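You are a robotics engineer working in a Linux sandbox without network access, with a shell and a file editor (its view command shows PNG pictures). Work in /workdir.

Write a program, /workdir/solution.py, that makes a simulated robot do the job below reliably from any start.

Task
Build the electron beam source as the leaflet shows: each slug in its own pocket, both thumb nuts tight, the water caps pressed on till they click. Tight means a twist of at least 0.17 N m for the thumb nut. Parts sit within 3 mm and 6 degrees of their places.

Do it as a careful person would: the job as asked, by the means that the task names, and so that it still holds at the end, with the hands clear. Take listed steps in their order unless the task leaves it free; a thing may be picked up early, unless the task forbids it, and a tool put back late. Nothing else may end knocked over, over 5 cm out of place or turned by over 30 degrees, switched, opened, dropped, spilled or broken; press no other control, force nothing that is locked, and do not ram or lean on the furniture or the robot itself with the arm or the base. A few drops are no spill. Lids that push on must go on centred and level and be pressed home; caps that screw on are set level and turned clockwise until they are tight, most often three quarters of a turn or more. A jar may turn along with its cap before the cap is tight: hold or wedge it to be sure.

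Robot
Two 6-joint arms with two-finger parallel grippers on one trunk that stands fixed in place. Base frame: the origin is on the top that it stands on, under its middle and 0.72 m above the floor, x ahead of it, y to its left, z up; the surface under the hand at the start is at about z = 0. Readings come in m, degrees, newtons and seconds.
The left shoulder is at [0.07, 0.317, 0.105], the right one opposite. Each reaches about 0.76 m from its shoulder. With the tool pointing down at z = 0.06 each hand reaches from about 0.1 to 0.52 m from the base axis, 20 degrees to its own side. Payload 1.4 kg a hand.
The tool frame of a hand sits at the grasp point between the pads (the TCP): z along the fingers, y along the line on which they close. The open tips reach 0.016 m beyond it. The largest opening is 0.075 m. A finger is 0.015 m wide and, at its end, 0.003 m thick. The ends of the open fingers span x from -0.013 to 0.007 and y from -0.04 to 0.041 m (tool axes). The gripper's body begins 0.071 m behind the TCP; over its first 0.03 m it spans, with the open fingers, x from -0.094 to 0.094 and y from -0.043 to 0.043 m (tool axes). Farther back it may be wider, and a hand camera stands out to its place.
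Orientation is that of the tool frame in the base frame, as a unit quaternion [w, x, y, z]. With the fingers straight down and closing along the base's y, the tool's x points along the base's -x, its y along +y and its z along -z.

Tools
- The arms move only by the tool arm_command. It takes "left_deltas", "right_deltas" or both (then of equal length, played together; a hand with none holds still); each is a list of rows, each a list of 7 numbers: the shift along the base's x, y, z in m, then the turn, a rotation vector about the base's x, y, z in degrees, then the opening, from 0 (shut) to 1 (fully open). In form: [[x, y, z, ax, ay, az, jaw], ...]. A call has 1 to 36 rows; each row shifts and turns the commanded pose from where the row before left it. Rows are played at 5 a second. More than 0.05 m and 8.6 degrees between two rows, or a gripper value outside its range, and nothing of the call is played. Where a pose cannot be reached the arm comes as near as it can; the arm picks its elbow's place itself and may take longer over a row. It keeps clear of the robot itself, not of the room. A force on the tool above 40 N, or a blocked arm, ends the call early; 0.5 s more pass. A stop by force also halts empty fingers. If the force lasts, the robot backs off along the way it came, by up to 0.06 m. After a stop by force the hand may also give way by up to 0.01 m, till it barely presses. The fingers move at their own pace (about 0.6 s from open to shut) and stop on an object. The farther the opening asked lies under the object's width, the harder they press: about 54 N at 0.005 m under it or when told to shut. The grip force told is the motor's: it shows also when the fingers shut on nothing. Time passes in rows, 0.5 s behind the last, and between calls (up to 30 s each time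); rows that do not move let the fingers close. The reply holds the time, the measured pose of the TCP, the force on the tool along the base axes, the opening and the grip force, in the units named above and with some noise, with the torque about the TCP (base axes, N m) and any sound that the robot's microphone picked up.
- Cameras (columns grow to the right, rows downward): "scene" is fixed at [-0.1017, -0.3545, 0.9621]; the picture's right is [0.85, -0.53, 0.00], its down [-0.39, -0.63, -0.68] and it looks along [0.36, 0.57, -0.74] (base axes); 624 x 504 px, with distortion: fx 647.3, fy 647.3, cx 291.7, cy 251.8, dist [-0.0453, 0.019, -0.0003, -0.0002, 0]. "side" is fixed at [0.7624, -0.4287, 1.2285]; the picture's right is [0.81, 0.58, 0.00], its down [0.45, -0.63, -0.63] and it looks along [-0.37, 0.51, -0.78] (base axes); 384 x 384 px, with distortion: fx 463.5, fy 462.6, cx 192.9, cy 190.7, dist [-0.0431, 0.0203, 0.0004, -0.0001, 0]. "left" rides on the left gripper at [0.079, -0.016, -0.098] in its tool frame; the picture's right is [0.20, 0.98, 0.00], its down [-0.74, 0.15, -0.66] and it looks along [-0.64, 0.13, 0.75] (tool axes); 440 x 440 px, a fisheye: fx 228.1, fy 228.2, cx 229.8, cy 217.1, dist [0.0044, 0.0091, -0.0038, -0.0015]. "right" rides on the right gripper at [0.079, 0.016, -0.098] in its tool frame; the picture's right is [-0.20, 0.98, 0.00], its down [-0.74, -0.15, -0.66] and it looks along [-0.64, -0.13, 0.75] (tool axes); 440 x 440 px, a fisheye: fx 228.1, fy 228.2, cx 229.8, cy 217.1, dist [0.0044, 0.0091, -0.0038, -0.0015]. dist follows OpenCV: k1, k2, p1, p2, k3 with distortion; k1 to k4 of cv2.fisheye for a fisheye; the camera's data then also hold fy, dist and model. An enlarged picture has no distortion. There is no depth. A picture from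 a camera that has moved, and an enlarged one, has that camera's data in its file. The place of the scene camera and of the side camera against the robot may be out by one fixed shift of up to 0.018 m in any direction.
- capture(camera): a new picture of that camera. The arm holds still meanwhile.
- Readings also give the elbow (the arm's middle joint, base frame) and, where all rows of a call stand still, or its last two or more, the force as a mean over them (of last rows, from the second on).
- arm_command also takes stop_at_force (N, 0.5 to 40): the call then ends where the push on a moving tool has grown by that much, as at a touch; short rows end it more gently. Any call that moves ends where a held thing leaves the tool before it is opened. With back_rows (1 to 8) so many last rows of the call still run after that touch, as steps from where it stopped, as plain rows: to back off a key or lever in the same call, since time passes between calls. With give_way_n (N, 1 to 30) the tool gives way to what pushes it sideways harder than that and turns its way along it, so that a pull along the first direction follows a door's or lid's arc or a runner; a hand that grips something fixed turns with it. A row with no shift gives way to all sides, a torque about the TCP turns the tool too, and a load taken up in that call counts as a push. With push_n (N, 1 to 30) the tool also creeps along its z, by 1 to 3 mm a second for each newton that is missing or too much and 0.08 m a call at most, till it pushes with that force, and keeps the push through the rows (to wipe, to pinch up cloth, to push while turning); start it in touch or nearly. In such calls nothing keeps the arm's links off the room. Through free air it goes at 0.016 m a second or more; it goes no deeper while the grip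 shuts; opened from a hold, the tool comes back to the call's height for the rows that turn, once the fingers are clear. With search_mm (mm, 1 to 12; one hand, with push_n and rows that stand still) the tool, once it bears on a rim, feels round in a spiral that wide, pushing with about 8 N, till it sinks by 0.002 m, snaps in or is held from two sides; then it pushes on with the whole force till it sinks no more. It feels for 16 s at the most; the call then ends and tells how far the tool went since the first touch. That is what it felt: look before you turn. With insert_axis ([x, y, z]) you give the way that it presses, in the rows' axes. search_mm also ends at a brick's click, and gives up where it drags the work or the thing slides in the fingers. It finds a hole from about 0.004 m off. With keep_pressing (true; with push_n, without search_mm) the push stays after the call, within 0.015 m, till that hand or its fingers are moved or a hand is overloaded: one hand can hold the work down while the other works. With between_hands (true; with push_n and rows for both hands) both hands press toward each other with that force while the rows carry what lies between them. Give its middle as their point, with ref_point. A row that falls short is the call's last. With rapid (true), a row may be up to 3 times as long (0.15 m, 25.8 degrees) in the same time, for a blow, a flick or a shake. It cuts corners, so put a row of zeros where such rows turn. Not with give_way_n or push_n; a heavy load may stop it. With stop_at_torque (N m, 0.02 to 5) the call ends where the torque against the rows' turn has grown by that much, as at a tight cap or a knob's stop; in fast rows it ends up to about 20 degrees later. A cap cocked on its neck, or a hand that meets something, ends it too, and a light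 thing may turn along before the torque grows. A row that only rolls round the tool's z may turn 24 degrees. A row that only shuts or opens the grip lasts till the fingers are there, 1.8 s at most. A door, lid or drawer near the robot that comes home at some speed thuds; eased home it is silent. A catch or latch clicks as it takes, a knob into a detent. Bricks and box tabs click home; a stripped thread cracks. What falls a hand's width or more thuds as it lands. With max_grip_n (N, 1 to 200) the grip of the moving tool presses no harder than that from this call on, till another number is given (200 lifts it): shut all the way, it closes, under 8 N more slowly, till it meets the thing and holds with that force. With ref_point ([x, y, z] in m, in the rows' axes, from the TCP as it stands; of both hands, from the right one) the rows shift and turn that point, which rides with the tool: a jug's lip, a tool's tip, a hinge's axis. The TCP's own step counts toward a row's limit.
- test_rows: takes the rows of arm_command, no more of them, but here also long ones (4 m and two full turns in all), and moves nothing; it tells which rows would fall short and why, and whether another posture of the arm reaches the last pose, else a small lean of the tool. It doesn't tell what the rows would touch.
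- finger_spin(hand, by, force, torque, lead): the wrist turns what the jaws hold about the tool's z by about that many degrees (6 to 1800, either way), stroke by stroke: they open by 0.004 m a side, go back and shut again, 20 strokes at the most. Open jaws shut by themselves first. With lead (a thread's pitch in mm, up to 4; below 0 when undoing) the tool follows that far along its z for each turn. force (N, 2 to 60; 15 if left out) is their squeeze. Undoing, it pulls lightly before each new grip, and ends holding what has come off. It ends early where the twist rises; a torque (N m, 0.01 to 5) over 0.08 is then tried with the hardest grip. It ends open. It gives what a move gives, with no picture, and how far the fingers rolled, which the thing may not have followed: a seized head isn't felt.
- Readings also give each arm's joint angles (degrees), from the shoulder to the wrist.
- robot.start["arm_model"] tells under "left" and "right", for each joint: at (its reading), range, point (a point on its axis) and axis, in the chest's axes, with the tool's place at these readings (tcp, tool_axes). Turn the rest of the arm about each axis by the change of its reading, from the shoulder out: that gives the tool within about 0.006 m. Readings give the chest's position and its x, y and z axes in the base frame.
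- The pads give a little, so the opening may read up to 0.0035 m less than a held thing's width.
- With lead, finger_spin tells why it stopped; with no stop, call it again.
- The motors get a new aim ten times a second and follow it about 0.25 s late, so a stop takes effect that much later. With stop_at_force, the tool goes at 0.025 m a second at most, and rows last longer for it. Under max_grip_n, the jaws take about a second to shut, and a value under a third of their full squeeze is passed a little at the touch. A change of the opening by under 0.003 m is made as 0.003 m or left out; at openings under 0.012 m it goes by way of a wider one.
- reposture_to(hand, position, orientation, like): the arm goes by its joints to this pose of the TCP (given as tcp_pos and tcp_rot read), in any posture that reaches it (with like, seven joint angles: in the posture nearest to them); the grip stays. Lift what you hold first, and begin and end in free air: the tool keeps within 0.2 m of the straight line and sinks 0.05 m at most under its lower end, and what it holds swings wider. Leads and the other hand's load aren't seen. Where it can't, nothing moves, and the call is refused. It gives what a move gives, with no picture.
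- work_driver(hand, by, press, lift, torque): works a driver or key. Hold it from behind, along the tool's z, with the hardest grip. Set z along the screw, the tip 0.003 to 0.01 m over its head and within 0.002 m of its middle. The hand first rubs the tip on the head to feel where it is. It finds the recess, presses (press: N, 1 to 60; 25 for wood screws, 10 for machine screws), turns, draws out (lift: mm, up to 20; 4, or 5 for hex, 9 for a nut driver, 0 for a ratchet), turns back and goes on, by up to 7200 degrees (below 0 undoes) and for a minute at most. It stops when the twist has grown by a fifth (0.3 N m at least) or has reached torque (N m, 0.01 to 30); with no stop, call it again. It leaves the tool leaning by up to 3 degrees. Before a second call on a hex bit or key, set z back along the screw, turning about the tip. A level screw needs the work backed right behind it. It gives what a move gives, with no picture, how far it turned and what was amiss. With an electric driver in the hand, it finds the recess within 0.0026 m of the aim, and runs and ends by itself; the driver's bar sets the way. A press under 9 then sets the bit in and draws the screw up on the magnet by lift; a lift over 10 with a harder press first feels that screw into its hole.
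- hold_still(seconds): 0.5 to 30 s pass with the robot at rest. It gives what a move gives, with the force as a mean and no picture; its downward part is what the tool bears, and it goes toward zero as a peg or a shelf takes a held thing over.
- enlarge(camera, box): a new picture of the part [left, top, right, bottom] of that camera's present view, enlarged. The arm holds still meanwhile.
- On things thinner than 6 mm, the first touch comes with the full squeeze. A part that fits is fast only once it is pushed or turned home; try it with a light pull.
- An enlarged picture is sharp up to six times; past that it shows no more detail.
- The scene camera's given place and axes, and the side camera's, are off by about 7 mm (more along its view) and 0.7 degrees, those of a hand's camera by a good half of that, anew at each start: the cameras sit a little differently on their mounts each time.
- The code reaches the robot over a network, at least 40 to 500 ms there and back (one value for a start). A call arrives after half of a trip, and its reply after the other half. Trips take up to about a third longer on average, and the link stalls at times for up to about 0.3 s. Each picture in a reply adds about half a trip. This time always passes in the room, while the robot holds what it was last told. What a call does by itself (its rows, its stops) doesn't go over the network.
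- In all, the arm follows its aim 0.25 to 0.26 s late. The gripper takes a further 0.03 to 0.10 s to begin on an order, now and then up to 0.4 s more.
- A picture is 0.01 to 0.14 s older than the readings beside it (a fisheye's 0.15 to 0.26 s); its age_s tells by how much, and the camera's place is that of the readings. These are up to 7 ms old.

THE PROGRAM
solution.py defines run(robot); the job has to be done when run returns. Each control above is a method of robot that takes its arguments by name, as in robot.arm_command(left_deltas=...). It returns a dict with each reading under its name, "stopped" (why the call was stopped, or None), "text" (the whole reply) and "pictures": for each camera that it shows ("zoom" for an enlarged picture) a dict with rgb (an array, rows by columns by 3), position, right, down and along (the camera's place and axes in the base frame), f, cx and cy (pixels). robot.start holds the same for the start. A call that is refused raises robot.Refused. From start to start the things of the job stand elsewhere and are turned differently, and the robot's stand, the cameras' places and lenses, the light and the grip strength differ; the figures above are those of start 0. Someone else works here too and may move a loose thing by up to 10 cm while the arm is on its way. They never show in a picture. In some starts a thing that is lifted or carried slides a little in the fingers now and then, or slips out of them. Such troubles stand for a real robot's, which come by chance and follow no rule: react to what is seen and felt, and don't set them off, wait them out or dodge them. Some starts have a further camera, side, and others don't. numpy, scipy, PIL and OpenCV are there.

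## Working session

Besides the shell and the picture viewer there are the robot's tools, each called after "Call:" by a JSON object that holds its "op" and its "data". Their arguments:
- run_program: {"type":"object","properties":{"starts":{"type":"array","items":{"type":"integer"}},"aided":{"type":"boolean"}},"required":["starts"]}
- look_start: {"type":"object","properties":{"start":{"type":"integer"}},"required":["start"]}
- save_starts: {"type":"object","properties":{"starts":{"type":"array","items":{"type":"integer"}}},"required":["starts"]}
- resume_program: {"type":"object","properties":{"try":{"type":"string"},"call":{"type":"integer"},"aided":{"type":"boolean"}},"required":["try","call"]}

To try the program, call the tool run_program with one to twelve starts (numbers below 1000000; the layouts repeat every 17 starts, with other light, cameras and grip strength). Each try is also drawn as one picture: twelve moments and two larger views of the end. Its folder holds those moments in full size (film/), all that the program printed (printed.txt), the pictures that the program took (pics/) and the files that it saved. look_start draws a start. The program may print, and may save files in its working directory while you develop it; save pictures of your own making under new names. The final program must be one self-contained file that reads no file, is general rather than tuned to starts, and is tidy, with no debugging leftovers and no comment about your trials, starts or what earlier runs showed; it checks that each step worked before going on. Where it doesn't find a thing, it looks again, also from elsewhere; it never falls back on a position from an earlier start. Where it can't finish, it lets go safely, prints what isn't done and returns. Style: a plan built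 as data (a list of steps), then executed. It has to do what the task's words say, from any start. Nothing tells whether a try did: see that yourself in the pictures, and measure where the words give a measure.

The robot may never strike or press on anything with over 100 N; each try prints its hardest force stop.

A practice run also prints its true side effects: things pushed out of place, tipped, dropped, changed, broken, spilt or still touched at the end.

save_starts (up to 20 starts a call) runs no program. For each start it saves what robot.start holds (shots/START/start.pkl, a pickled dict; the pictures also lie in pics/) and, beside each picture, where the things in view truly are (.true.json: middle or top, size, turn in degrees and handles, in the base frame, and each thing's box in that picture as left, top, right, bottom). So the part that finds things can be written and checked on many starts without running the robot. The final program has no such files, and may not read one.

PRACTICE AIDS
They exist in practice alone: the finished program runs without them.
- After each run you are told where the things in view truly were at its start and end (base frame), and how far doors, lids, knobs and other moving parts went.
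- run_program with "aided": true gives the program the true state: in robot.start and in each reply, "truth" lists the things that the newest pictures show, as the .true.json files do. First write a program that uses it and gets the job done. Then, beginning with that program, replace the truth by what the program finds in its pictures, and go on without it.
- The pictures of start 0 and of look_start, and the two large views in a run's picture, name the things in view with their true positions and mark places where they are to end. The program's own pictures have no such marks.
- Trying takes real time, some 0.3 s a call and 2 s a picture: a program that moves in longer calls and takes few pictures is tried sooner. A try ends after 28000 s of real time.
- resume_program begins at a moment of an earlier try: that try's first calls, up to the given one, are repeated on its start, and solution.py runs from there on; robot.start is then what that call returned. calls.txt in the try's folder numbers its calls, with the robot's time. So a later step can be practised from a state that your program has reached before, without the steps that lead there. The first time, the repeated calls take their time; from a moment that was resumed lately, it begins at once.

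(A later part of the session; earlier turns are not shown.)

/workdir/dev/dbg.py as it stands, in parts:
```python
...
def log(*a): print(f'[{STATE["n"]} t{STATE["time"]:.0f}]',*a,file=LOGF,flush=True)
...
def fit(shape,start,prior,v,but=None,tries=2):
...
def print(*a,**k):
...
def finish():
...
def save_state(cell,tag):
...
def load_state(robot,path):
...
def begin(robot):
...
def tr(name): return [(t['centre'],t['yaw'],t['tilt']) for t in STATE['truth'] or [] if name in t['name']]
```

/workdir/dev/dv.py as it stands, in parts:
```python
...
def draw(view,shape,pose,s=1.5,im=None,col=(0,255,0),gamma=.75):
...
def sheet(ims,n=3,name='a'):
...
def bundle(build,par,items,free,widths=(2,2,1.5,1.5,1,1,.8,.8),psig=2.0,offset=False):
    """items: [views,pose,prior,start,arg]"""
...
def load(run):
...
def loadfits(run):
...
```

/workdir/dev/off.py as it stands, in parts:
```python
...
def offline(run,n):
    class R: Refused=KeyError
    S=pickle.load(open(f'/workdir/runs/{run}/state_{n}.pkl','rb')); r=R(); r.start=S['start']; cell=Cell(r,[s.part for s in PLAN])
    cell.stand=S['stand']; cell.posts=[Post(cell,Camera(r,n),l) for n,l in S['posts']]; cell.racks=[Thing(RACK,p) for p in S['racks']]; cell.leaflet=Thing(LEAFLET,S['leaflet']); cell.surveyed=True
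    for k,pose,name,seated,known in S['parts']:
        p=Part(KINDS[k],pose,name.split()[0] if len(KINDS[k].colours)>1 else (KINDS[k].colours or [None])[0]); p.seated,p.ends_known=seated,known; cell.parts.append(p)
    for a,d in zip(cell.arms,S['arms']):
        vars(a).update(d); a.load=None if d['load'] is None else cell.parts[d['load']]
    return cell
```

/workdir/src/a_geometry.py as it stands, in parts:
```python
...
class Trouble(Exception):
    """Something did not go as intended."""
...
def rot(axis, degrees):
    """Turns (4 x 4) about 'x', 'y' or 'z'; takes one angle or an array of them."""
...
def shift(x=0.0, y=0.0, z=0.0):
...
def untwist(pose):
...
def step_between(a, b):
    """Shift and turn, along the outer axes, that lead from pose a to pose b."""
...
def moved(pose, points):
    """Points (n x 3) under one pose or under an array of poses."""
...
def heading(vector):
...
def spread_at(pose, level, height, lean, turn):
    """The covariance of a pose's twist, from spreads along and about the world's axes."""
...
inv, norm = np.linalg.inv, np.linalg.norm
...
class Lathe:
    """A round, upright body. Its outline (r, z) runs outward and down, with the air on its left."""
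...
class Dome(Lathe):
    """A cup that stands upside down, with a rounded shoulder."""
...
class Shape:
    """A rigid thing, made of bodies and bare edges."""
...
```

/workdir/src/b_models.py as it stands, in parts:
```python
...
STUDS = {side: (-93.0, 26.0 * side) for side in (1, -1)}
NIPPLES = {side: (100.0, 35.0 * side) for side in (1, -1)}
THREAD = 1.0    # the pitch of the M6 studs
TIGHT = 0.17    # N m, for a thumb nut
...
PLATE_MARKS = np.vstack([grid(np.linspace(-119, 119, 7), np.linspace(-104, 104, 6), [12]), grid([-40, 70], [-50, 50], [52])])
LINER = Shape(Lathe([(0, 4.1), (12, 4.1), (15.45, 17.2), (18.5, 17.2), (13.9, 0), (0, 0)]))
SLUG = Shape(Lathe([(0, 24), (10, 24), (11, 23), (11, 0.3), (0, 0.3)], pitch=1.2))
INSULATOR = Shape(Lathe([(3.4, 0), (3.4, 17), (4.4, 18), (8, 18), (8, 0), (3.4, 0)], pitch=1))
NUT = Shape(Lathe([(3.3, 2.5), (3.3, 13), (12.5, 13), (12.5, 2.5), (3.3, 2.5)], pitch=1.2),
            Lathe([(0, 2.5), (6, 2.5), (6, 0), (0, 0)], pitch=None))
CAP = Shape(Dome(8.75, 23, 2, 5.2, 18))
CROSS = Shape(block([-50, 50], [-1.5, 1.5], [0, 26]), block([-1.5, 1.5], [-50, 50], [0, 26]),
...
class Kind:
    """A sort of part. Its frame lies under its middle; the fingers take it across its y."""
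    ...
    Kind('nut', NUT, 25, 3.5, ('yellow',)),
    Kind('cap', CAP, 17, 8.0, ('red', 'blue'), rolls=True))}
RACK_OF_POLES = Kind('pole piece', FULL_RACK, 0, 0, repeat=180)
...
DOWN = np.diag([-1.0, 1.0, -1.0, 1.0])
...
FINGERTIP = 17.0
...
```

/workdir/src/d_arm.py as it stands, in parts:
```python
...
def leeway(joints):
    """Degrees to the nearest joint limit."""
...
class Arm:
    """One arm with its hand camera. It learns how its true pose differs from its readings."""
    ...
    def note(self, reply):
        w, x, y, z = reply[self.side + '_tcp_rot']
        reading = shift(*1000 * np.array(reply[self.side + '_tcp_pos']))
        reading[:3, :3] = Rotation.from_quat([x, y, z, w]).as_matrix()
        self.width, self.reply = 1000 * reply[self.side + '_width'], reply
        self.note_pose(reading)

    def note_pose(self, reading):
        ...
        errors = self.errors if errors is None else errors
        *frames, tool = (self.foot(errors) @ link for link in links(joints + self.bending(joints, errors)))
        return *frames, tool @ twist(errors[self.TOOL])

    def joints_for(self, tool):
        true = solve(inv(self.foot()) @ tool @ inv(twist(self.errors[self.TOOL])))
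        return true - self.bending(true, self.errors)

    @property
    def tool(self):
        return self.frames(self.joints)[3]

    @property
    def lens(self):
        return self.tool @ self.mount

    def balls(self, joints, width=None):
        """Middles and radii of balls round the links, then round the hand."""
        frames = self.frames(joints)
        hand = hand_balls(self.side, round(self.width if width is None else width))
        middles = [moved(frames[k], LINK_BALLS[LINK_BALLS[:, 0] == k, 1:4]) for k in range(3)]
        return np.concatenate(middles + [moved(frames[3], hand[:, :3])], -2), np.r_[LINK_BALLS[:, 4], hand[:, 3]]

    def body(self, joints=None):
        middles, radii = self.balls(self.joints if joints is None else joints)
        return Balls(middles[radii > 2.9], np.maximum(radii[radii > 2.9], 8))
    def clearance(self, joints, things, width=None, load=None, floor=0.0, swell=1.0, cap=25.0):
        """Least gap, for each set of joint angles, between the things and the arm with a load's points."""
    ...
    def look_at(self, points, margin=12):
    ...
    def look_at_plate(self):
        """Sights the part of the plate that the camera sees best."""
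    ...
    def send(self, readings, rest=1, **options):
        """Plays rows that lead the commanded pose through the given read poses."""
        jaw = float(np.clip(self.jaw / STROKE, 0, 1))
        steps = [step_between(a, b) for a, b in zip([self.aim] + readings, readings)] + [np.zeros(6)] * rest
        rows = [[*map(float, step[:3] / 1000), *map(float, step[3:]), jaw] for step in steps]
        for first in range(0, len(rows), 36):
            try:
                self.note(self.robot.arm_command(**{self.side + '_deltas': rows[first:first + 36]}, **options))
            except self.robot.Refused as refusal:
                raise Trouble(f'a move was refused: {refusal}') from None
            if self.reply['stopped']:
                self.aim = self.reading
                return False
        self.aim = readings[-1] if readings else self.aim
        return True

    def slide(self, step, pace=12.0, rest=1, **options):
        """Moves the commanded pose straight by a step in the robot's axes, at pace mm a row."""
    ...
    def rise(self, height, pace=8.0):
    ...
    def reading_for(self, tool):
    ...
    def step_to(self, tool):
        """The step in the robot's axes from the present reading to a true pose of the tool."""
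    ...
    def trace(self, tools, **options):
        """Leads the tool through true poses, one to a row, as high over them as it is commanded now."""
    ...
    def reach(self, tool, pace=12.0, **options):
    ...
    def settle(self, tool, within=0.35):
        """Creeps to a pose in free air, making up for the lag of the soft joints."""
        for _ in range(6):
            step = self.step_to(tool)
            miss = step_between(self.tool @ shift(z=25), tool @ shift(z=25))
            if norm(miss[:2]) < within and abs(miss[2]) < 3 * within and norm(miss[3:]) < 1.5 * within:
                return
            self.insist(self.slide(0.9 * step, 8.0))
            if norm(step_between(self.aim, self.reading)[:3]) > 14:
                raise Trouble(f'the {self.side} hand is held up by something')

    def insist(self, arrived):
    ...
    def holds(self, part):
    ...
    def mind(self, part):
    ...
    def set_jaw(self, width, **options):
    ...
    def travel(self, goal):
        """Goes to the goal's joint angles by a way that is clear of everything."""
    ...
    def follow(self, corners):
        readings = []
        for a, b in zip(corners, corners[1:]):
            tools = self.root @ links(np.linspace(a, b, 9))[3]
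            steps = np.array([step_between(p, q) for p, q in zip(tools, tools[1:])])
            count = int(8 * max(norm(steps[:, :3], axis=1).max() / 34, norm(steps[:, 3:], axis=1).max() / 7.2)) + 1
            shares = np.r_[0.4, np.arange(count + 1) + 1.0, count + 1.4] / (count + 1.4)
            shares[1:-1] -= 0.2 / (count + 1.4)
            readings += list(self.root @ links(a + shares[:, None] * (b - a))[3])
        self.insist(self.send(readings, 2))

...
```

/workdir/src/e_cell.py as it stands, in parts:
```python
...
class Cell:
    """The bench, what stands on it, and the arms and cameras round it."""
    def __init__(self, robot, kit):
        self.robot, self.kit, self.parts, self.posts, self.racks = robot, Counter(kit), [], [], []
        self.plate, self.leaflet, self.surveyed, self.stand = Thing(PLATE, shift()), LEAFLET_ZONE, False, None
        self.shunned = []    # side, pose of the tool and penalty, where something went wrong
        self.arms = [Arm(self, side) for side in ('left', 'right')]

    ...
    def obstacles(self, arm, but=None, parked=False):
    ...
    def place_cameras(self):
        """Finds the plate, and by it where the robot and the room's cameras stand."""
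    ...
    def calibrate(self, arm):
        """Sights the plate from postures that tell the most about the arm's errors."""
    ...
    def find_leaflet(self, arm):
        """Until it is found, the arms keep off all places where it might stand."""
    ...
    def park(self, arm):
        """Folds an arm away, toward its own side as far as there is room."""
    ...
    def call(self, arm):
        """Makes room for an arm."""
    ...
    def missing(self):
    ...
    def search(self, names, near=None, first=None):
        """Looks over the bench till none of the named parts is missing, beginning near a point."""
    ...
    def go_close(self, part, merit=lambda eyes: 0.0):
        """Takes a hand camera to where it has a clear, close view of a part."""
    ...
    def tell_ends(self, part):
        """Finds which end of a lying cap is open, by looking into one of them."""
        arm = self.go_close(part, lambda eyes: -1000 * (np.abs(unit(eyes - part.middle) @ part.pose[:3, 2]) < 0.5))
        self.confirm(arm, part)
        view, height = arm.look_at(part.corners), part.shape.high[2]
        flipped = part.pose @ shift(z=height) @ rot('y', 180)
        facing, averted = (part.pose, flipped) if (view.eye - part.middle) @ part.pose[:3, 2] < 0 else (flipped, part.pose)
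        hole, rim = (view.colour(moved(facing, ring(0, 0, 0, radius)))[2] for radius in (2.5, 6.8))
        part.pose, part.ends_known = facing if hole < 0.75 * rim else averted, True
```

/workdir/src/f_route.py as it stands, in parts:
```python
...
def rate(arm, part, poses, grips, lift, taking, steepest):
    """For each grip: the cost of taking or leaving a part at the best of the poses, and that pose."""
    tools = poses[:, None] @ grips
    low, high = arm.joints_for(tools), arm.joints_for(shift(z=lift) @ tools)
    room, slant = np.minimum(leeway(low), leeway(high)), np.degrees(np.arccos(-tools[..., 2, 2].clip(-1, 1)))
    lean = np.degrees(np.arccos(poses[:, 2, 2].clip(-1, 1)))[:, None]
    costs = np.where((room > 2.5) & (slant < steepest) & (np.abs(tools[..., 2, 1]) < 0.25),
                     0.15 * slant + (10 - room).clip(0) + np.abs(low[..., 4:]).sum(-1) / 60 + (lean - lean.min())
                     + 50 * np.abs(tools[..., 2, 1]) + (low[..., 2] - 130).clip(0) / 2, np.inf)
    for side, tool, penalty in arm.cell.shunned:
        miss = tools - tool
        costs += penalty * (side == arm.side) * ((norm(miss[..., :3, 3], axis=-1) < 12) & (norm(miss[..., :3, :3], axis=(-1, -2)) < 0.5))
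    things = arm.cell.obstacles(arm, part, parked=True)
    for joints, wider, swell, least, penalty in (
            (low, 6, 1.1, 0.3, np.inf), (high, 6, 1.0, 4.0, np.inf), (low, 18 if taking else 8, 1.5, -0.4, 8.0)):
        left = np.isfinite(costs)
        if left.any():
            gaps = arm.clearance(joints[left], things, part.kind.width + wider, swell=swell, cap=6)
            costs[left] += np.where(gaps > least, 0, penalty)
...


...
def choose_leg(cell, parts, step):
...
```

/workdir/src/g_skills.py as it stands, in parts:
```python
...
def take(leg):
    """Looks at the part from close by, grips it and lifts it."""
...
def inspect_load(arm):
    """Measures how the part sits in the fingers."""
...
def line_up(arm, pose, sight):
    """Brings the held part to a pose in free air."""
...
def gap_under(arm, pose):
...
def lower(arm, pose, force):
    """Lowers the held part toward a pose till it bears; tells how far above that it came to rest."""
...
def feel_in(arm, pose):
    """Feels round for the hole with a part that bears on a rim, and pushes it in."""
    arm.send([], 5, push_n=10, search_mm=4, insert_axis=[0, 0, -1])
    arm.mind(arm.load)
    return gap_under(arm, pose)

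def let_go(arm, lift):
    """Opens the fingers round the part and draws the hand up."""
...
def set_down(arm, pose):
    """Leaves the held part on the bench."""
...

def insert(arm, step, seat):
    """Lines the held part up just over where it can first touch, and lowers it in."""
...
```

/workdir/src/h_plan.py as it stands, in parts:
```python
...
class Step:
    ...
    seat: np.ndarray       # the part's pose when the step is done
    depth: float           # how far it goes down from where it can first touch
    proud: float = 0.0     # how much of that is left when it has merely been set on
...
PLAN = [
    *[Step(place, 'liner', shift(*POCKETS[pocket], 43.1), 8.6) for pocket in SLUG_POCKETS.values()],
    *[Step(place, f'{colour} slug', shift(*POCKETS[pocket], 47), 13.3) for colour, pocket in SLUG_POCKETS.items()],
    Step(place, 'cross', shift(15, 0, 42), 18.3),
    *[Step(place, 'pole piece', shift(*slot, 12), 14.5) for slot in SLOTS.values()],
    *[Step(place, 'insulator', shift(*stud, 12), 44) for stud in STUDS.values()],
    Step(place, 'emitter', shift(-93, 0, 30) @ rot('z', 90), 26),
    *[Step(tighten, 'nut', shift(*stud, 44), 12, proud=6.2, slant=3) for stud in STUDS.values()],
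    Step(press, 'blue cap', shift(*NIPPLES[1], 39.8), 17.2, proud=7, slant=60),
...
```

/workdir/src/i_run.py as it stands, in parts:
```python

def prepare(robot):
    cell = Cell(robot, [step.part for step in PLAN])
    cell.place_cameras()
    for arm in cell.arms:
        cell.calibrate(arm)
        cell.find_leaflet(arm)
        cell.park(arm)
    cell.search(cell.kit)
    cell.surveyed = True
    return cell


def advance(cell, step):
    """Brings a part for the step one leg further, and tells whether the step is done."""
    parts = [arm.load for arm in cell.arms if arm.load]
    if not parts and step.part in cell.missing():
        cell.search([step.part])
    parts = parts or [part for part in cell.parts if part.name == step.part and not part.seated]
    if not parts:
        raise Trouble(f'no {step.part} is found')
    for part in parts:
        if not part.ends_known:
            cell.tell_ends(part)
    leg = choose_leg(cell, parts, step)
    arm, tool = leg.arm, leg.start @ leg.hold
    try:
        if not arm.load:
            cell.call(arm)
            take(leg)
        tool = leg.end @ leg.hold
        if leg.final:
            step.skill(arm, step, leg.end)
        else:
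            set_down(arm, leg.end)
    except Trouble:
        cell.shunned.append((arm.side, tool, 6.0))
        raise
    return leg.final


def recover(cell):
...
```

View /workdir/pics/a.png

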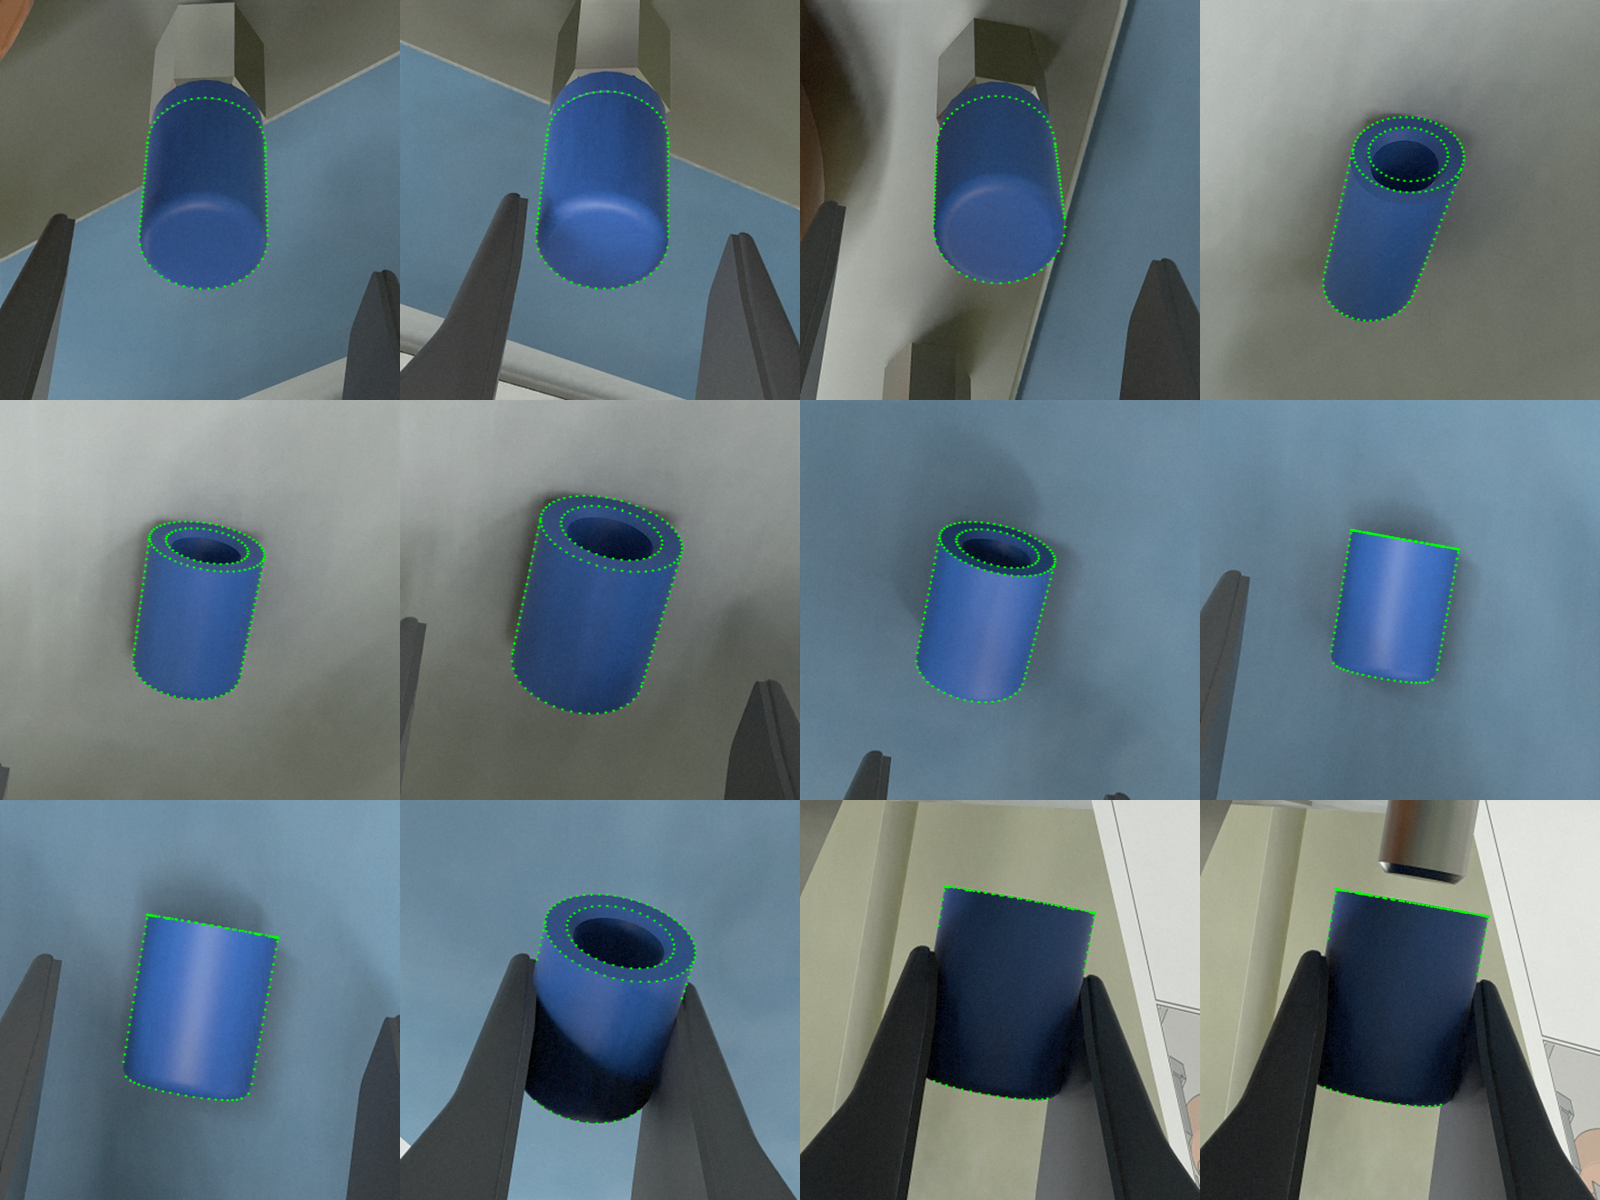

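```bash
cd /workdir/dev; cat > t13.py <<'E'
from dv import *
L=sum([[d|{'run':r} for d in loadfits('020_start%d'%r) if d['shape'] in('INSULATOR','SLUG','NUT','LINER') and d['score']>.75] for r in (0,1,11)],[])
B={'INSULATOR':(lambda p,a:Shape(Lathe([(p['b'],0),(p['b'],p['h']-p['c']),(p['b2'],p['h']),(p['r'],p['h']),(p['r'],0),(p['b'],0)],pitch=1.03)),dict(b=3.4,b2=4.4,h=18.,c=1.,r=8.)),
'SLUG':(lambda p,a:Shape(Lathe([(0,p['h']),(p['r1'],p['h']),(p['r'],p['h']-p['c']),(p['r'],p['z']),(0,p['z'])],pitch=1.23)),dict(h=24.,r1=10.,r=11.,c=1.,z=.3)),
'NUT':(lambda p,a:Shape(Lathe([(p['b'],p['z']),(p['b'],p['h']),(p['r'],p['h']),(p['r'],p['z']),(p['b'],p['z'])],pitch=1.23)),dict(b=3.3,z=2.5,h=13.,r=12.5)),
'LINER':(lambda p,a:Shape(Lathe([(0,p['f']),(p['rf'],p['f']),(p['ri'],p['h']),(p['ro'],p['h']),(p['rb'],0),(0,0)],pitch=1.53)),dict(f=4.1,rf=12.,ri=15.45,h=17.2,ro=18.5,rb=13.9))}
Z={'INSULATOR':12,'SLUG':47,'NUT':44,'LINER':43.1}; ims=[]
for name,(build,par) in B.items():
    items=[]; last=None
    for d in [d for d in L if d['shape']==name and d['who']=='locate'][:6]+[d for d in L if d['shape']==name and d['who']=='confirm'][1::2][:6]:
        v=d['get'](); v.screens=[s for s in v.screens if getattr(s,'shape',None) is not getattr(core,name) or norm(s.pose[:3,3]-d['pose'][:3,3])>8]
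        if d['who']=='locate':
            p=d['pose'].copy(); p[2,3]=Z[name]; items.append([[v],p,spread_at(p,1,.4,2,1),p,0])
        else: p=d['pose']; items.append([[v],p,spread_at(p,3,3,.3,1),p,0])
    print(name,end=' '); par=bundle(build,par,items,list(par),widths=(3,2,2,1.5,1.5,1,1,.8,.8),psig=1)
    for it in (items[0],items[-1]):
        v=it[0][0]; ims.append(draw(v,build(par,0),it[1],400/v.size[0]))
sheet(ims,4)
E
python t13.py
```

```text
INSULATOR score 0.911 off [-0.  0.] b=3.43(0.03) b2=4.45(0.02) h=18.15(0.12) c=1.10(0.07) r=8.07(0.02)
SLUG score 0.882 off [-0. -0.] h=24.20(0.31) r1=10.04(0.03) r=11.04(0.03) c=1.08(0.02) z=0.67(0.37)
NUT score 0.875 off [-0. -0.] b=3.35(0.03) z=2.77(0.61) h=12.92(0.57) r=12.62(0.06)
LINER score 0.897 off [0. 0.] f=3.87(0.09) rf=12.03(0.03) ri=15.48(0.02) h=16.98(0.07) ro=18.58(0.03) rb=14.11(0.04)
```

View /workdir/pics/a.png

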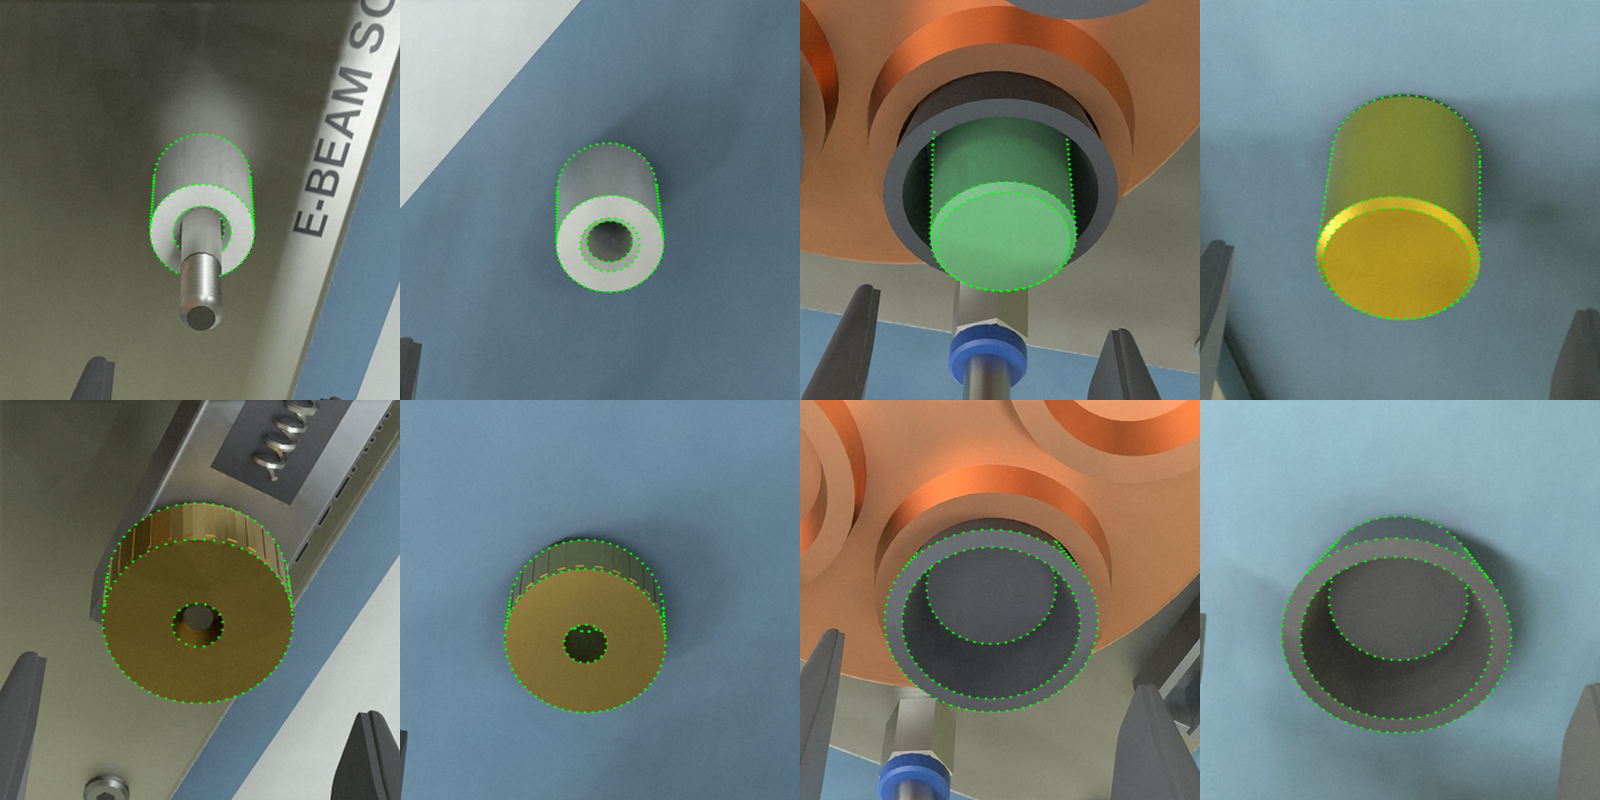

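```bash
cd /workdir; python - <<'E'
p='src/b_models.py'; s=open(p).read()
s=s.replace("Dome(8.75, 23, 2, 5.2, 18)","Dome(8.83, 22.15, 1.7, 6.3, 18)")
s=s.replace("[(0, 4.1), (12, 4.1), (15.45, 17.2), (18.5, 17.2), (13.9, 0), (0, 0)]","[(0, 3.9), (12, 3.9), (15.48, 17), (18.57, 17), (14.1, 0), (0, 0)]")
s=s.replace("[(0, 24), (10, 24), (11, 23), (11, 0.3), (0, 0.3)]","[(0, 24.1), (10.03, 24.1), (11.04, 23), (11.04, 0.5), (0, 0.5)]")
s=s.replace("[(3.4, 0), (3.4, 17), (4.4, 18), (8, 18), (8, 0), (3.4, 0)]","[(3.43, 0), (3.43, 17), (4.45, 18.1), (8.06, 18.1), (8.06, 0), (3.43, 0)]")
s=s.replace("[(3.3, 2.5), (3.3, 13), (12.5, 13), (12.5, 2.5), (3.3, 2.5)]","[(3.35, 2.8), (3.35, 13), (12.6, 13), (12.6, 2.8), (3.35, 2.8)]").replace("[(0, 2.5), (6, 2.5), (6, 0), (0, 0)]","[(0, 2.8), (6, 2.8), (6, 0), (0, 0)]")
s=s.replace("Kind('cap', CAP, 17,","Kind('cap', CAP, 17.5,")
open(p,'w').write(s)
p='src/e_cell.py'; s=open(p).read()
s=s.replace("for radius in (2.5, 6.8))","for radius in (2.5, 7.5))")
s=s.replace("""        self.shunned = []    # side, pose of the tool and penalty, where something went wrong
""","""        self.attempt, self.shunned = None, []    # arm and tool pose: now meant, and where things went wrong
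        self.sounds = ''
""")
open(p,'w').write(s.rstrip()+'\n')
p='src/f_route.py'; s=open(p).read()
s=s.replace("""    for side, tool, penalty in arm.cell.shunned:
        miss = tools - tool
        costs += penalty * (side == arm.side) * (""","""    for who, tool in arm.cell.shunned:
        miss = tools - tool
        costs += 6 * (who is arm) * (""")
open(p,'w').write('\n\n'+s.strip()+'\n')
p='src/d_arm.py'; s=open(p).read()
s=s.replace("""        self.width, self.reply = 1000 * reply[self.side + '_width'], reply
""","""        self.width, self.reply = 1000 * reply[self.side + '_width'], reply
        self.cell.sounds += f' {reply["heard"]}' if reply.get('heard') else ''
""")
s=s.replace("""        self.insist(self.send(readings, 2))""","""        self.aim = self.reading
        self.insist(self.send(readings, 2))""")
s=s.replace('''        for _ in range(6):
            step = self.step_to(tool)''','''        lag = step_between(self.aim, self.reading)
        for _ in range(6):
            step = self.step_to(tool)''')
s=s.replace("if norm(step_between(self.aim, self.reading)[:3]) > 14:","if norm((step_between(self.aim, self.reading) - lag)[:3]) > 10:")
s=s.replace("""    @property
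    def lens(self):""","""    @property
    def torque(self):
        return self.reply[self.side + '_wrist_torque'][2]

    @property
    def push(self):
        return self.reply[self.side + '_contact_force'][2]

    @property
    def lens(self):""")
open(p,'w').write(s)

p='src/g_skills.py'; s=open(p).read()
s=s.replace("""    arm.send([], 5, push_n=10, search_mm=4, insert_axis=[0, 0, -1])
""","""    arm.send([], 5, push_n=10, search_mm=4, insert_axis=[0, 0, -1])
    arm.aim = arm.reading
""")
s=s[:s.index("def insert(arm")]+'''def candidates(cell, step):
    """The parts that would do for a step."""
    held = [arm.load for arm in cell.arms if arm.load]
    if not held and step.part in cell.missing():
        cell.search([step.part])
    parts = held or [part for part in cell.parts if part.name == step.part and not part.seated]
    if not parts:
        raise Trouble(f'no {step.part} is found')
    for part in parts:
        if not part.ends_known:
            cell.tell_ends(part)
    return parts


def fetch(cell, step):
    """Gets a part into a hand that can bring it to the step's seat, by way of berths if need be."""
    for _ in range(5):
        leg = choose_leg(cell, candidates(cell, step), step)
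        if not leg.arm.load:
            cell.attempt = cell.call(leg.arm), leg.start @ leg.hold
            take(leg)
        cell.attempt = leg.arm, leg.end @ leg.hold
        if leg.final:
            return leg.arm, leg.part, leg.end
        set_down(leg.arm, leg.end)
    raise Trouble(f'the {step.part} gets no nearer to its place')


def insert(arm, step, seat):
    """Lines the held part up just over where it can first touch, and lowers it in."""
    arm.travel(arm.joints_for(shift(z=step.lift) @ seat @ inv(arm.held)))
    for height in (step.depth + 4, step.depth + 2):
        line_up(arm, shift(z=height) @ seat, sight=True)
    gap = lower(arm, seat, 8.0)
    if gap > step.proud + 2.5:
        gap = feel_in(arm, seat)
    if gap > step.proud + 2.5:
        raise Trouble(f'the {arm.load.name} stops {gap - step.proud:.0f} mm short')


def locate(arm, part, seat):
    """Measures how a part sits at its seat, and tells whether it shows there."""
    part.pose = seat
    arm.look_at_plate()
    view = arm.look_at(moved(seat, part.shape.corners * [1, 1, 1.3]), 14)
    fits = []
    for doubt in (1, 3):
        fits.append(fit(part.shape, seat, spread_at(seat, 1.2 * doubt, 2 * doubt, 2 * doubt, 2 * doubt), view, part, 1 + doubt))
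        if fits[-1].score > 0.75:
            break
    found = max(fits, key=lambda option: option.score)
    part.pose = found.pose if found.score > 0.55 else seat
    return found.score > 0.55


def misfit(part, seat):
    """How far a part is from its seat, in mm and in degrees."""
    turn = untwist(inv(seat) @ part.pose)[3:]
    return norm(part.middle - moved(seat, [part.shape.middle])[0]), norm(turn if part.kind.repeat else turn[:2])


def verify(arm, part, seat):
    """Checks that a part sits at its seat; if it seems not to, it is looked at again from elsewhere."""
    for again in (False, True):
        shows = locate(arm.cell.go_close(part) if again else arm, part, seat)
        off, askew = misfit(part, seat)
        part.seated = shows and off < 2.4 and askew < 4.7
        if part.seated:
            part.pose = seat
            return
    if not shows:
        arm.cell.parts.remove(part)
        raise Trouble(f'the {part.name} does not show at its place')
    raise Trouble(f'the {part.name} sits {off:.0f} mm and {askew:.0f} degrees off')


def place(cell, step):
    """Puts a part in its place."""
    arm, part, seat = fetch(cell, step)
    insert(arm, step, seat)
    let_go(arm, step.lift)
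    verify(arm, part, seat)


def press_on(cell, step):
    """Sets a cap on its nipple and pushes harder, bit by bit, till it clicks."""
    arm, part, seat = fetch(cell, step)
    cell.sounds = ''
    insert(arm, step, seat)
    for _ in range(14):
        if 'snap' in cell.sounds or arm.push > 33 or gap_under(arm, seat) < -5 or not arm.slide(np.r_[0, 0, -2.5, 0, 0, 0], rest=2):
            break
    let_go(arm, step.lift)
    if 'snap' not in cell.sounds:
        part.pose = seat
        raise Trouble(f'the {part.name} does not click')
    verify(arm, part, seat)


def nut_grips(seat, turns, heights):
    """Poses of the tool over a nut, turned clockwise by the turns."""
    return shift(z=5 + FINGERTIP + heights) @ seat @ rot('z', -turns) @ DOWN


def free_stroke(arm, part, seat):
    """The turns, in steps of a row, through which a hand can swing round a nut."""
    turns = np.arange(-360, 361, 12)
    joints = arm.joints_for(nut_grips(seat, turns, 0))
    free = (leeway(joints) > 4) & (leeway(arm.joints_for(nut_grips(seat, turns, 30))) > 2)
    if free.any():
        free[free] = arm.clearance(joints[free], arm.cell.obstacles(arm, part, True), 40, swell=1.1, cap=6) > 0.5
    return max((run[free[np.searchsorted(turns, run)]] for run in np.split(turns, np.flatnonzero(np.diff(free)) + 1)), key=len)[:19]


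def pull_tight(arm, grips, idle):
    """Turns on step by step, and tells whether the twist has got well over what is asked."""
    readings, twists, k = arm.reading_for(grips), [0.0], 0
    while k + 3 < len(readings):
        stride = 1 if max(twists[-3:]) > 0.6 * TIGHT else 3
        arm.slide(step_between(readings[k], readings[k + stride]), rest=2)
        twists.append(arm.torque - idle)
        k += stride
        if min(twists[-2:]) > 1.8 * TIGHT or twists[-1] > 2.4 * TIGHT or (np.array(twists) > 1.45 * TIGHT).sum() > 5:
            return True
    return False


def tighten(cell, step):
    """Runs a nut down its stud stroke by stroke, feeling for the twist near the end, and pulls it tight."""
    seat = step.seat
    part = min(cell.parts, key=lambda part: norm(part.pose[:3, 3] - seat[:3, 3]) + 1000 * (part.name != step.part))
    arm, stroke = max(((arm, free_stroke(arm, part, seat)) for arm in cell.arms), key=lambda pair: len(pair[1]))
    if len(stroke) < 5:
        raise Trouble('there is no room to turn the nut')
    cell.call(arm).jaw = part.kind.width + 12
    arm.travel(arm.joints_for(nut_grips(seat, stroke[0], 30)))
    if not locate(arm, part, part.pose) or norm(part.pose[:2, 3] - seat[:2, 3]) > 4:
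        raise Trouble('the nut does not show on its stud')
    height, torques = part.pose[2, 3] - seat[2, 3], [0.05]
    arm.settle(nut_grips(seat, stroke[0], 20), 0.8)
    arm.insist(arm.reach(nut_grips(seat, stroke[0], max(height, 0)), 5.0, stop_at_force=14))

    def turned():
        return stroke.mean() + heading((inv(nut_grips(seat, stroke.mean(), 0)) @ arm.tool)[:, 0])

    while height > -3:
        part.pose = shift(z=max(height, 0)) @ seat
        arm.settle(nut_grips(part.pose, stroke[0], 0), 1.0)
        arm.set_jaw(0)
        arm.mind(part)
        if height > 1.3 and torques[-1] < np.median(torques) + 0.7 * TIGHT:
            arm.trace(nut_grips(part.pose, stroke, -THREAD * (stroke - stroke[0]) / 360)[:-1])
            torques.append(arm.torque)
        elif pull_tight(arm, nut_grips(part.pose, np.arange(turned(), stroke[-1], 3.0), 0), np.median(torques[:6])):
            break
        height -= THREAD * (turned() - stroke[0]) / 360
        arm.set_jaw(part.kind.width + 12)
        back = np.linspace(turned(), stroke[0], 2 + int(abs(turned() - stroke[0]) / 18))
        arm.insist(arm.trace(nut_grips(seat, back, max(height, 0))))
    else:
        raise Trouble('the nut does not get tight')
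    arm.set_jaw(part.kind.width + 12)
    arm.insist(arm.rise(25))
    verify(arm, part, seat)
'''
open(p,'w').write(s)

p='src/h_plan.py'; s=open(p).read()
s=s.replace("    depth: float           # how far","    depth: float = 0.0     # how far")
s=s[:s.index("    *[Step(tighten")]+'''    *[step for stud in STUDS.values() for step in (Step(place, 'nut', shift(*stud, 50.1), 6, slant=12),
                                                   Step(tighten, 'nut', shift(*stud, 44)))],
    Step(press_on, 'blue cap', shift(*NIPPLES[1], 39.8), 17.2, proud=4, slant=60),
    Step(press_on, 'red cap', shift(*NIPPLES[-1], 39.8), 17.2, proud=4, slant=60)]
KIT = [step.part for step in PLAN if step.skill is not tighten]
'''
open(p,'w').write(s)

open('src/i_run.py','w').write('''

def prepare(robot):
    cell = Cell(robot, KIT)
    cell.place_cameras()
    for arm in cell.arms:
        cell.calibrate(arm)
        cell.find_leaflet(arm)
        cell.park(arm)
    cell.search(cell.kit)
    cell.surveyed = True
    return cell


def recover(cell):
    """Gets the hands up and clear after a trouble, and finds out what they still hold."""
    for arm in cell.arms:
        if arm.load and not arm.holds(arm.load):
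            part, arm.load = arm.load, None
            cell.parts.remove(part)
            arm.jaw = 50
            arm.rise(max(0.0, 110 - arm.tool[2, 3]))
            cell.search([part.name], (arm.tool @ arm.held)[:3, 3], arm)
            continue
        if not arm.load and arm.width < 60:
            arm.set_jaw(arm.width + 8)
        if arm.tool[2, 3] < 105:
            arm.aim = arm.reading
            arm.rise(110 - arm.tool[2, 3])
        if arm.load:
            inspect_load(arm)


def carry_out(cell, step):
    for tries in range(10):
        try:
            if tries:
                recover(cell)
            return step.skill(cell, step)
        except Trouble as trouble:
            print(f'{step.part}: {trouble}')
            cell.shunned += [cell.attempt] if cell.attempt else []
        finally:
            cell.attempt = None
    raise Trouble('too many tries')
''')

p='dev/dbg.py'; s=open(p).read()
s=s.replace("cell=Cell(r,[s.part for s in PLAN])","cell=Cell(r,KIT)")
s+='''
def wrap(name,after):
    f=globals()[name]
    def g(*a,**k):
        out=f(*a,**k); log(name.upper(),*after(out,*a)); return out
    globals()[name]=g
wrap('lower',lambda o,arm,*a:(arm.load.name,round(o,1),arm.push))
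wrap('feel_in',lambda o,arm,*a:(arm.load.name,round(o,1)))
wrap('locate',lambda o,arm,part,seat:(part.name,o,untwist(inv(seat)@part.pose)))
wrap('take',lambda o,leg:(leg.part.name,round(leg.arm.width,1),leg.arm.reply[leg.arm.side+'_grasp_force']))
_send=Arm.send
def send(self,*a,**k):
    out=_send(self,*a,**k); who=[sys._getframe(i).f_code.co_name for i in (1,2)]
    if who[1]=='pull_tight': STATE.setdefault('tw',[]).append(self.torque)
    if who[1]=='press_on': log('PUSH',self.push,round(gap_under(self,shift(z=39.8)),1),round(self.width,1),self.reply.get('heard'))
    if who==['trace','tighten'] and self.jaw==0: log('STROKE',self.torque,round(self.width,1),self.tool[:3,3])
    return out
Arm.send=send
wrap('pull_tight',lambda o,arm,g,idle:(o,idle,STATE.pop('tw',None),round(arm.width,1),tr('nut')))
_recover=recover
def recover(cell):
    for arm in cell.arms:
        if arm.load and not arm.holds(arm.load): print('LOST',arm.load.name,(arm.tool@arm.held)[:3,3]); STATE['lost']=arm.load.kind.name.split()[0]
    save_state(cell,'recover'); _recover(cell)
'''
open(p,'w').write(s)
for p in ('dev/off.py','dev/t4.py'):
    s=open(p).read().replace("[s.part for s in PLAN]","KIT"); open(p,'w').write(s)
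E
cd dev; cat > x7.py <<'E'
def run(robot):
    try:
        cell=begin(robot)
        for k in range(len(PLAN)): save_state(cell,k); carry_out(cell,PLAN[k])
        for arm in cell.arms: cell.park(arm)
        print('all done')
    except Trouble as e: print('gave up',e)
    finally: finish()
E
cat > x8.py <<'E'
def run(robot):
    try:
        cell=load_state(robot,'/workdir/runs/020_start0/state_604.pkl'); cell.shunned=[]
        for k in range(14,len(PLAN)): save_state(cell,k); carry_out(cell,PLAN[k])
        for arm in cell.arms: cell.park(arm)
        print('all done')
    except Trouble as e: print('gave up',e)
    finally: finish()
E
python mk.py dbg.py x8.py; python -c "import core"; cat ../runs/020_start0/printed.txt | tail -2
```

```text
gave up too many tries
cpu 70 calls 1409
```

Call:
{"op": "resume_program", "data": {"try": "020_start0", "call": 604, "aided": true}}

```text
start 0: the program ran to its end; ended at 1627 s after 401 calls; force stops 0; side effects: none; picture: runs/021_start0/film.png
truly, at the start (base frame, m): crucible liner middle [0.452, 0.61, 0.009], turned -100.0 degrees; copper slug middle [0.315, 0.649, 0.012], turned -141.0 degrees; crucible liner middle [0.199, 0.286, 0.009], turned 119.0 degrees; alumina slug middle [0.203, 0.439, 0.012], turned -143.0 degrees; crucible liner middle [0.066, 0.688, 0.009], turned 26.0 degrees; nitride slug middle [0.385, 0.663, 0.012], turned 68.0 degrees; crucible liner middle [0.318, 0.732, 0.009], turned -101.0 degrees; chromia slug middle [0.343, 0.458, 0.012], turned -47.0 degrees; divider cross middle [0.309, 0.556, 0.026], turned 11.0 degrees; pole piece middle [0.455, 0.145, 0.038], turned -90.0 degrees; pole piece middle [0.455, 0.075, 0.038], turned 90.0 degrees; ceramic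 insulator middle [0.305, -0.021, 0.009], turned -143.0 degrees; ceramic insulator middle [0.389, -0.108, 0.009], turned 91.0 degrees; emitter block middle [0.485, 0.235, 0.007], turned -86.0 degrees; thumb nut middle [0.507, -0.015, 0.007], turned 11.0 degrees; thumb nut middle [0.317, 0.106, 0.007], turned -125.0 degrees
truly, at the end (base frame, m): crucible liner middle [0.335, 0.35, 0.051], turned -104.0 degrees; copper slug middle [0.335, 0.351, 0.059], turned 146.0 degrees; crucible liner middle [0.335, 0.3, 0.051], turned 88.0 degrees; alumina slug middle [0.334, 0.3, 0.059], turned 85.0 degrees; crucible liner middle [0.385, 0.35, 0.051], turned -153.0 degrees; nitride slug middle [0.384, 0.302, 0.059], turned -38.0 degrees; crucible liner middle [0.385, 0.3, 0.051], turned -168.0 degrees; chromia slug middle [0.384, 0.35, 0.059], turned -75.0 degrees; divider cross middle [0.359, 0.325, 0.068], turned -90.0 degrees; pole piece middle [0.36, 0.41, 0.045], turned -90.0 degrees; pole piece middle [0.36, 0.24, 0.045], turned -90.0 degrees; ceramic insulator middle [0.252, 0.351, 0.021], turned -43.0 degrees; ceramic insulator middle [0.252, 0.299, 0.021], turned 43.0 degrees; emitter block middle [0.252, 0.325, 0.037], turned 90.0 degrees; thumb nut middle [0.252, 0.299, 0.051], turned 100.0 degrees; thumb nut middle [0.252, 0.351, 0.051], turned -71.0 degrees
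all done
cpu 19 calls 1005
```

```bash
cd /workdir; grep -v " fit \|TEXT {'stopped" runs/021_start0/log.txt | sed 's/; the commanded.*//; s/\[(\[.*//' | cut -c1-220 | awk '{$2="";print}' | head -90
```

```text
[604  STATE 14 604
[604  LEG nut left cost 15 hold 0 from [ -27.4 -218.5 0. ] to [-93. 26. 50.1] j [-36. 24. 100. 56. -2. -2.] [ 16. -5. 122. 63. -2. -2.]
[612  TAKE nut 23.7 53.9
[623  LOWER nut -0.2 3.2
[628  LOCATE nut True [-0. -0.1 0.1 -0.2 0.4 0.1]
[628  STATE 15 628
[631  LOCATE nut True [-0.6 0.3 -0.2 0.2 -0. -0.1]
[639  STROKE 0.04 23.3 [-93.2 24.5 70.4]
[644  STROKE 0.0 23.3 [-93. 25.1 70.7]
[649  STROKE 0.04 23.7 [-93.1 25.1 69.1]
[654  STROKE 0.02 23.7 [-92.9 25.1 69.5]
[659  STROKE 0.02 23.3 [-93.1 25. 68.4]
[664  STROKE 0.02 23.3 [-92.9 24.5 68.5]
[669  STROKE 0.05 23.7 [-93.3 25.7 67.4]
[674  STROKE 0.04 23.7 [-93.1 25.5 67. ]
[680  STROKE 0.03 23.7 [-93. 25.6 66.1]
[708  PULL_TIGHT False 0.03 [0.02, 0.03, 0.04, 0.07, 0.03, 0.03, 0.02, 0.05, 0.08, 0.06, 0.02, 0.05, 0.03, -0.02, 0.05, 0.02, 0.05, 0.01, 0.03, 0.0, 0.03, 0.01, -0.03, -0.01] 22.9
[730  PULL_TIGHT True 0.03 [-0.04, -0.02, 0.03, 0.06, 0.03, 0.03, -0.01, 0.01, -0.03, 0.01, -0.01, 0.06, 0.17, 0.18, 0.24, 0.28, 0.38, 0.36] 23.3
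[734  LOCATE nut True [ 0.4 0. 0.2 0.1 0.4 -0.3]
[734  STATE 16 734
[734  LEG nut right cost 39 hold 30 from [ 162.6 -339.9 0. ] to [ -40. -235. 0.] j [32. 42. 72. 35. 0. -2.] [57. 27. 97. 25. 2. 1.]
[749  TAKE nut 23.7 54.1
[758  LOWER nut 1.5 4.3
[762  LEG nut left cost 15 hold 0 from [ -38.9 -233.6 0. ] to [-93. -26. 50.1] j [-40. 24. 100. 56. -2. -3.] [ 1. -6. 123. 63. -2. -2.]
[779  TAKE nut 23.7 53.5
[796  STOP arm_command stopped in row 4 (left hand): the force on the tool changed by as much as was asked
[796  LOWER nut -0.2 2.7
[801  LOCATE nut True [ 0.2 -0.2 0. -0.3 0.3 0.4]
[801  STATE 17 801
[804  LOCATE nut True [-0.3 0.3 -0.2 -0.3 0.6 -0.3]
[811  STROKE -0.01 23.7 [-93.5 -26.9 69.9]
[816  STROKE 0.06 23.3 [-93.4 -27.1 70.8]
[822  STROKE 0.03 23.3 [-93.4 -26.6 69.6]
[827  STROKE 0.03 23.7 [-93.4 -26.8 68.9]
[834  STROKE 0.04 23.7 [-93.4 -27.5 68.6]
[839  STROKE 0.02 23.7 [-93.6 -26.1 68.3]
[844  STROKE 0.06 22.9 [-93.6 -26.5 68. ]
[849  STROKE 0.04 23.3 [-93.4 -26.5 67.5]
[855  STROKE 0.08 23.7 [-93.1 -27. 66.7]
[883  PULL_TIGHT False 0.035 [0.01, 0.02, 0.07, 0.03, 0.05, 0.0, 0.02, -0.01, 0.0, 0.05, 0.03, 0.02, -0.04, 0.06, 0.04, 0.0, -0.01, 0.03, 0.02, 0.0, -0.02, 0.03, 0.01, -0.02] 23.7
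[907  PULL_TIGHT True 0.035 [0.01, 0.02, -0.01, 0.03, 0.04, 0.01, 0.03, 0.0, 0.02, 0.01, 0.09, 0.14, 0.2, 0.18, 0.19, 0.27, 0.26, 0.37, 0.4] 22.9
[911  LOCATE nut True [ 0.4 -0.2 0.1 -0.1 0.3 0.1]
[911  STATE 18 911
[914  LEG blue cap left cost 50 hold 90 from [-275.2 216.9 8.6] to [ -47.2 -242.2 8.8] j [ 97. 8. 121. 51. -2. 35.] [-52. 16. 111. 53. -2. -84.]
[925  TAKE blue cap 16.6 53.8
[932  STOP arm_command stopped in row 6 (left hand): the force on the tool changed by as much as was asked
[932  LOWER blue cap 0.6 1.7
[936  LEG blue cap left cost 33 hold 58 from [ -45.4 -241.8 8.8] to [100. 35. 39.8] j [-66. 28. 106. 59. 27. -67.] [ 29. 23. 101. 53. -60. -88.]
[946  TAKE blue cap 16.6 53.9
[954  STOP arm_command stopped in row 5 (left hand): the force on the tool changed by as much as was asked
[954  LOWER blue cap 15.3 0.6
[955  STOP arm_command stopped in row 5 (left hand): it sank and bears again, or is held from two sides
[955  TEXT {'the left tool went since the first touch': [-0.0005, 0.0005, -0.0132], 'stopped in row 5 (left hand)': 'it sank and bears again, or is held from two sides
[955  FEEL_IN blue cap 2.4
[956  PUSH 5.8 1.7 16.6 None
[957  PUSH 7.2 1.3 16.6 None
[958  PUSH 9.7 0.6 16.6 None
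[959  TEXT {'heard': 'snap'} heard: snap
[959  PUSH 10.3 -0.3 16.6 snap
[964  LOCATE blue cap True [-0.1 0.2 0.3 -0.3 0.3 -0.1]
[964  STATE 19 964
[967  LEG red cap left cost 40 hold 58 from [-146.4 -222.1 8.5] to [100. -35. 39.8] j [-23. 18. 123. 57. -30. 53.] [-18. 5. 127. 11. 47. 45.]
[979  TAKE red cap 16.6 53.6
[994  STOP arm_command stopped in row 8 (left hand): the force on the tool changed by as much as was asked
[994  LOWER red cap 1.2 1.7
[995  PUSH 6.5 0.6 16.6 None
[996  PUSH 8.9 0.0 16.6 None
[997  PUSH 9.5 -0.4 16.6 None
[998  PUSH 15.7 -1.6 16.6 None
[999  TEXT {'heard': 'snap'} heard: snap
[999  PUSH 18.1 -2.5 16.6 snap
[1004  LOCATE red cap True [0.5 0.2 0.5 0.2 0.9 0.4]
[1005  PRINT all done
```

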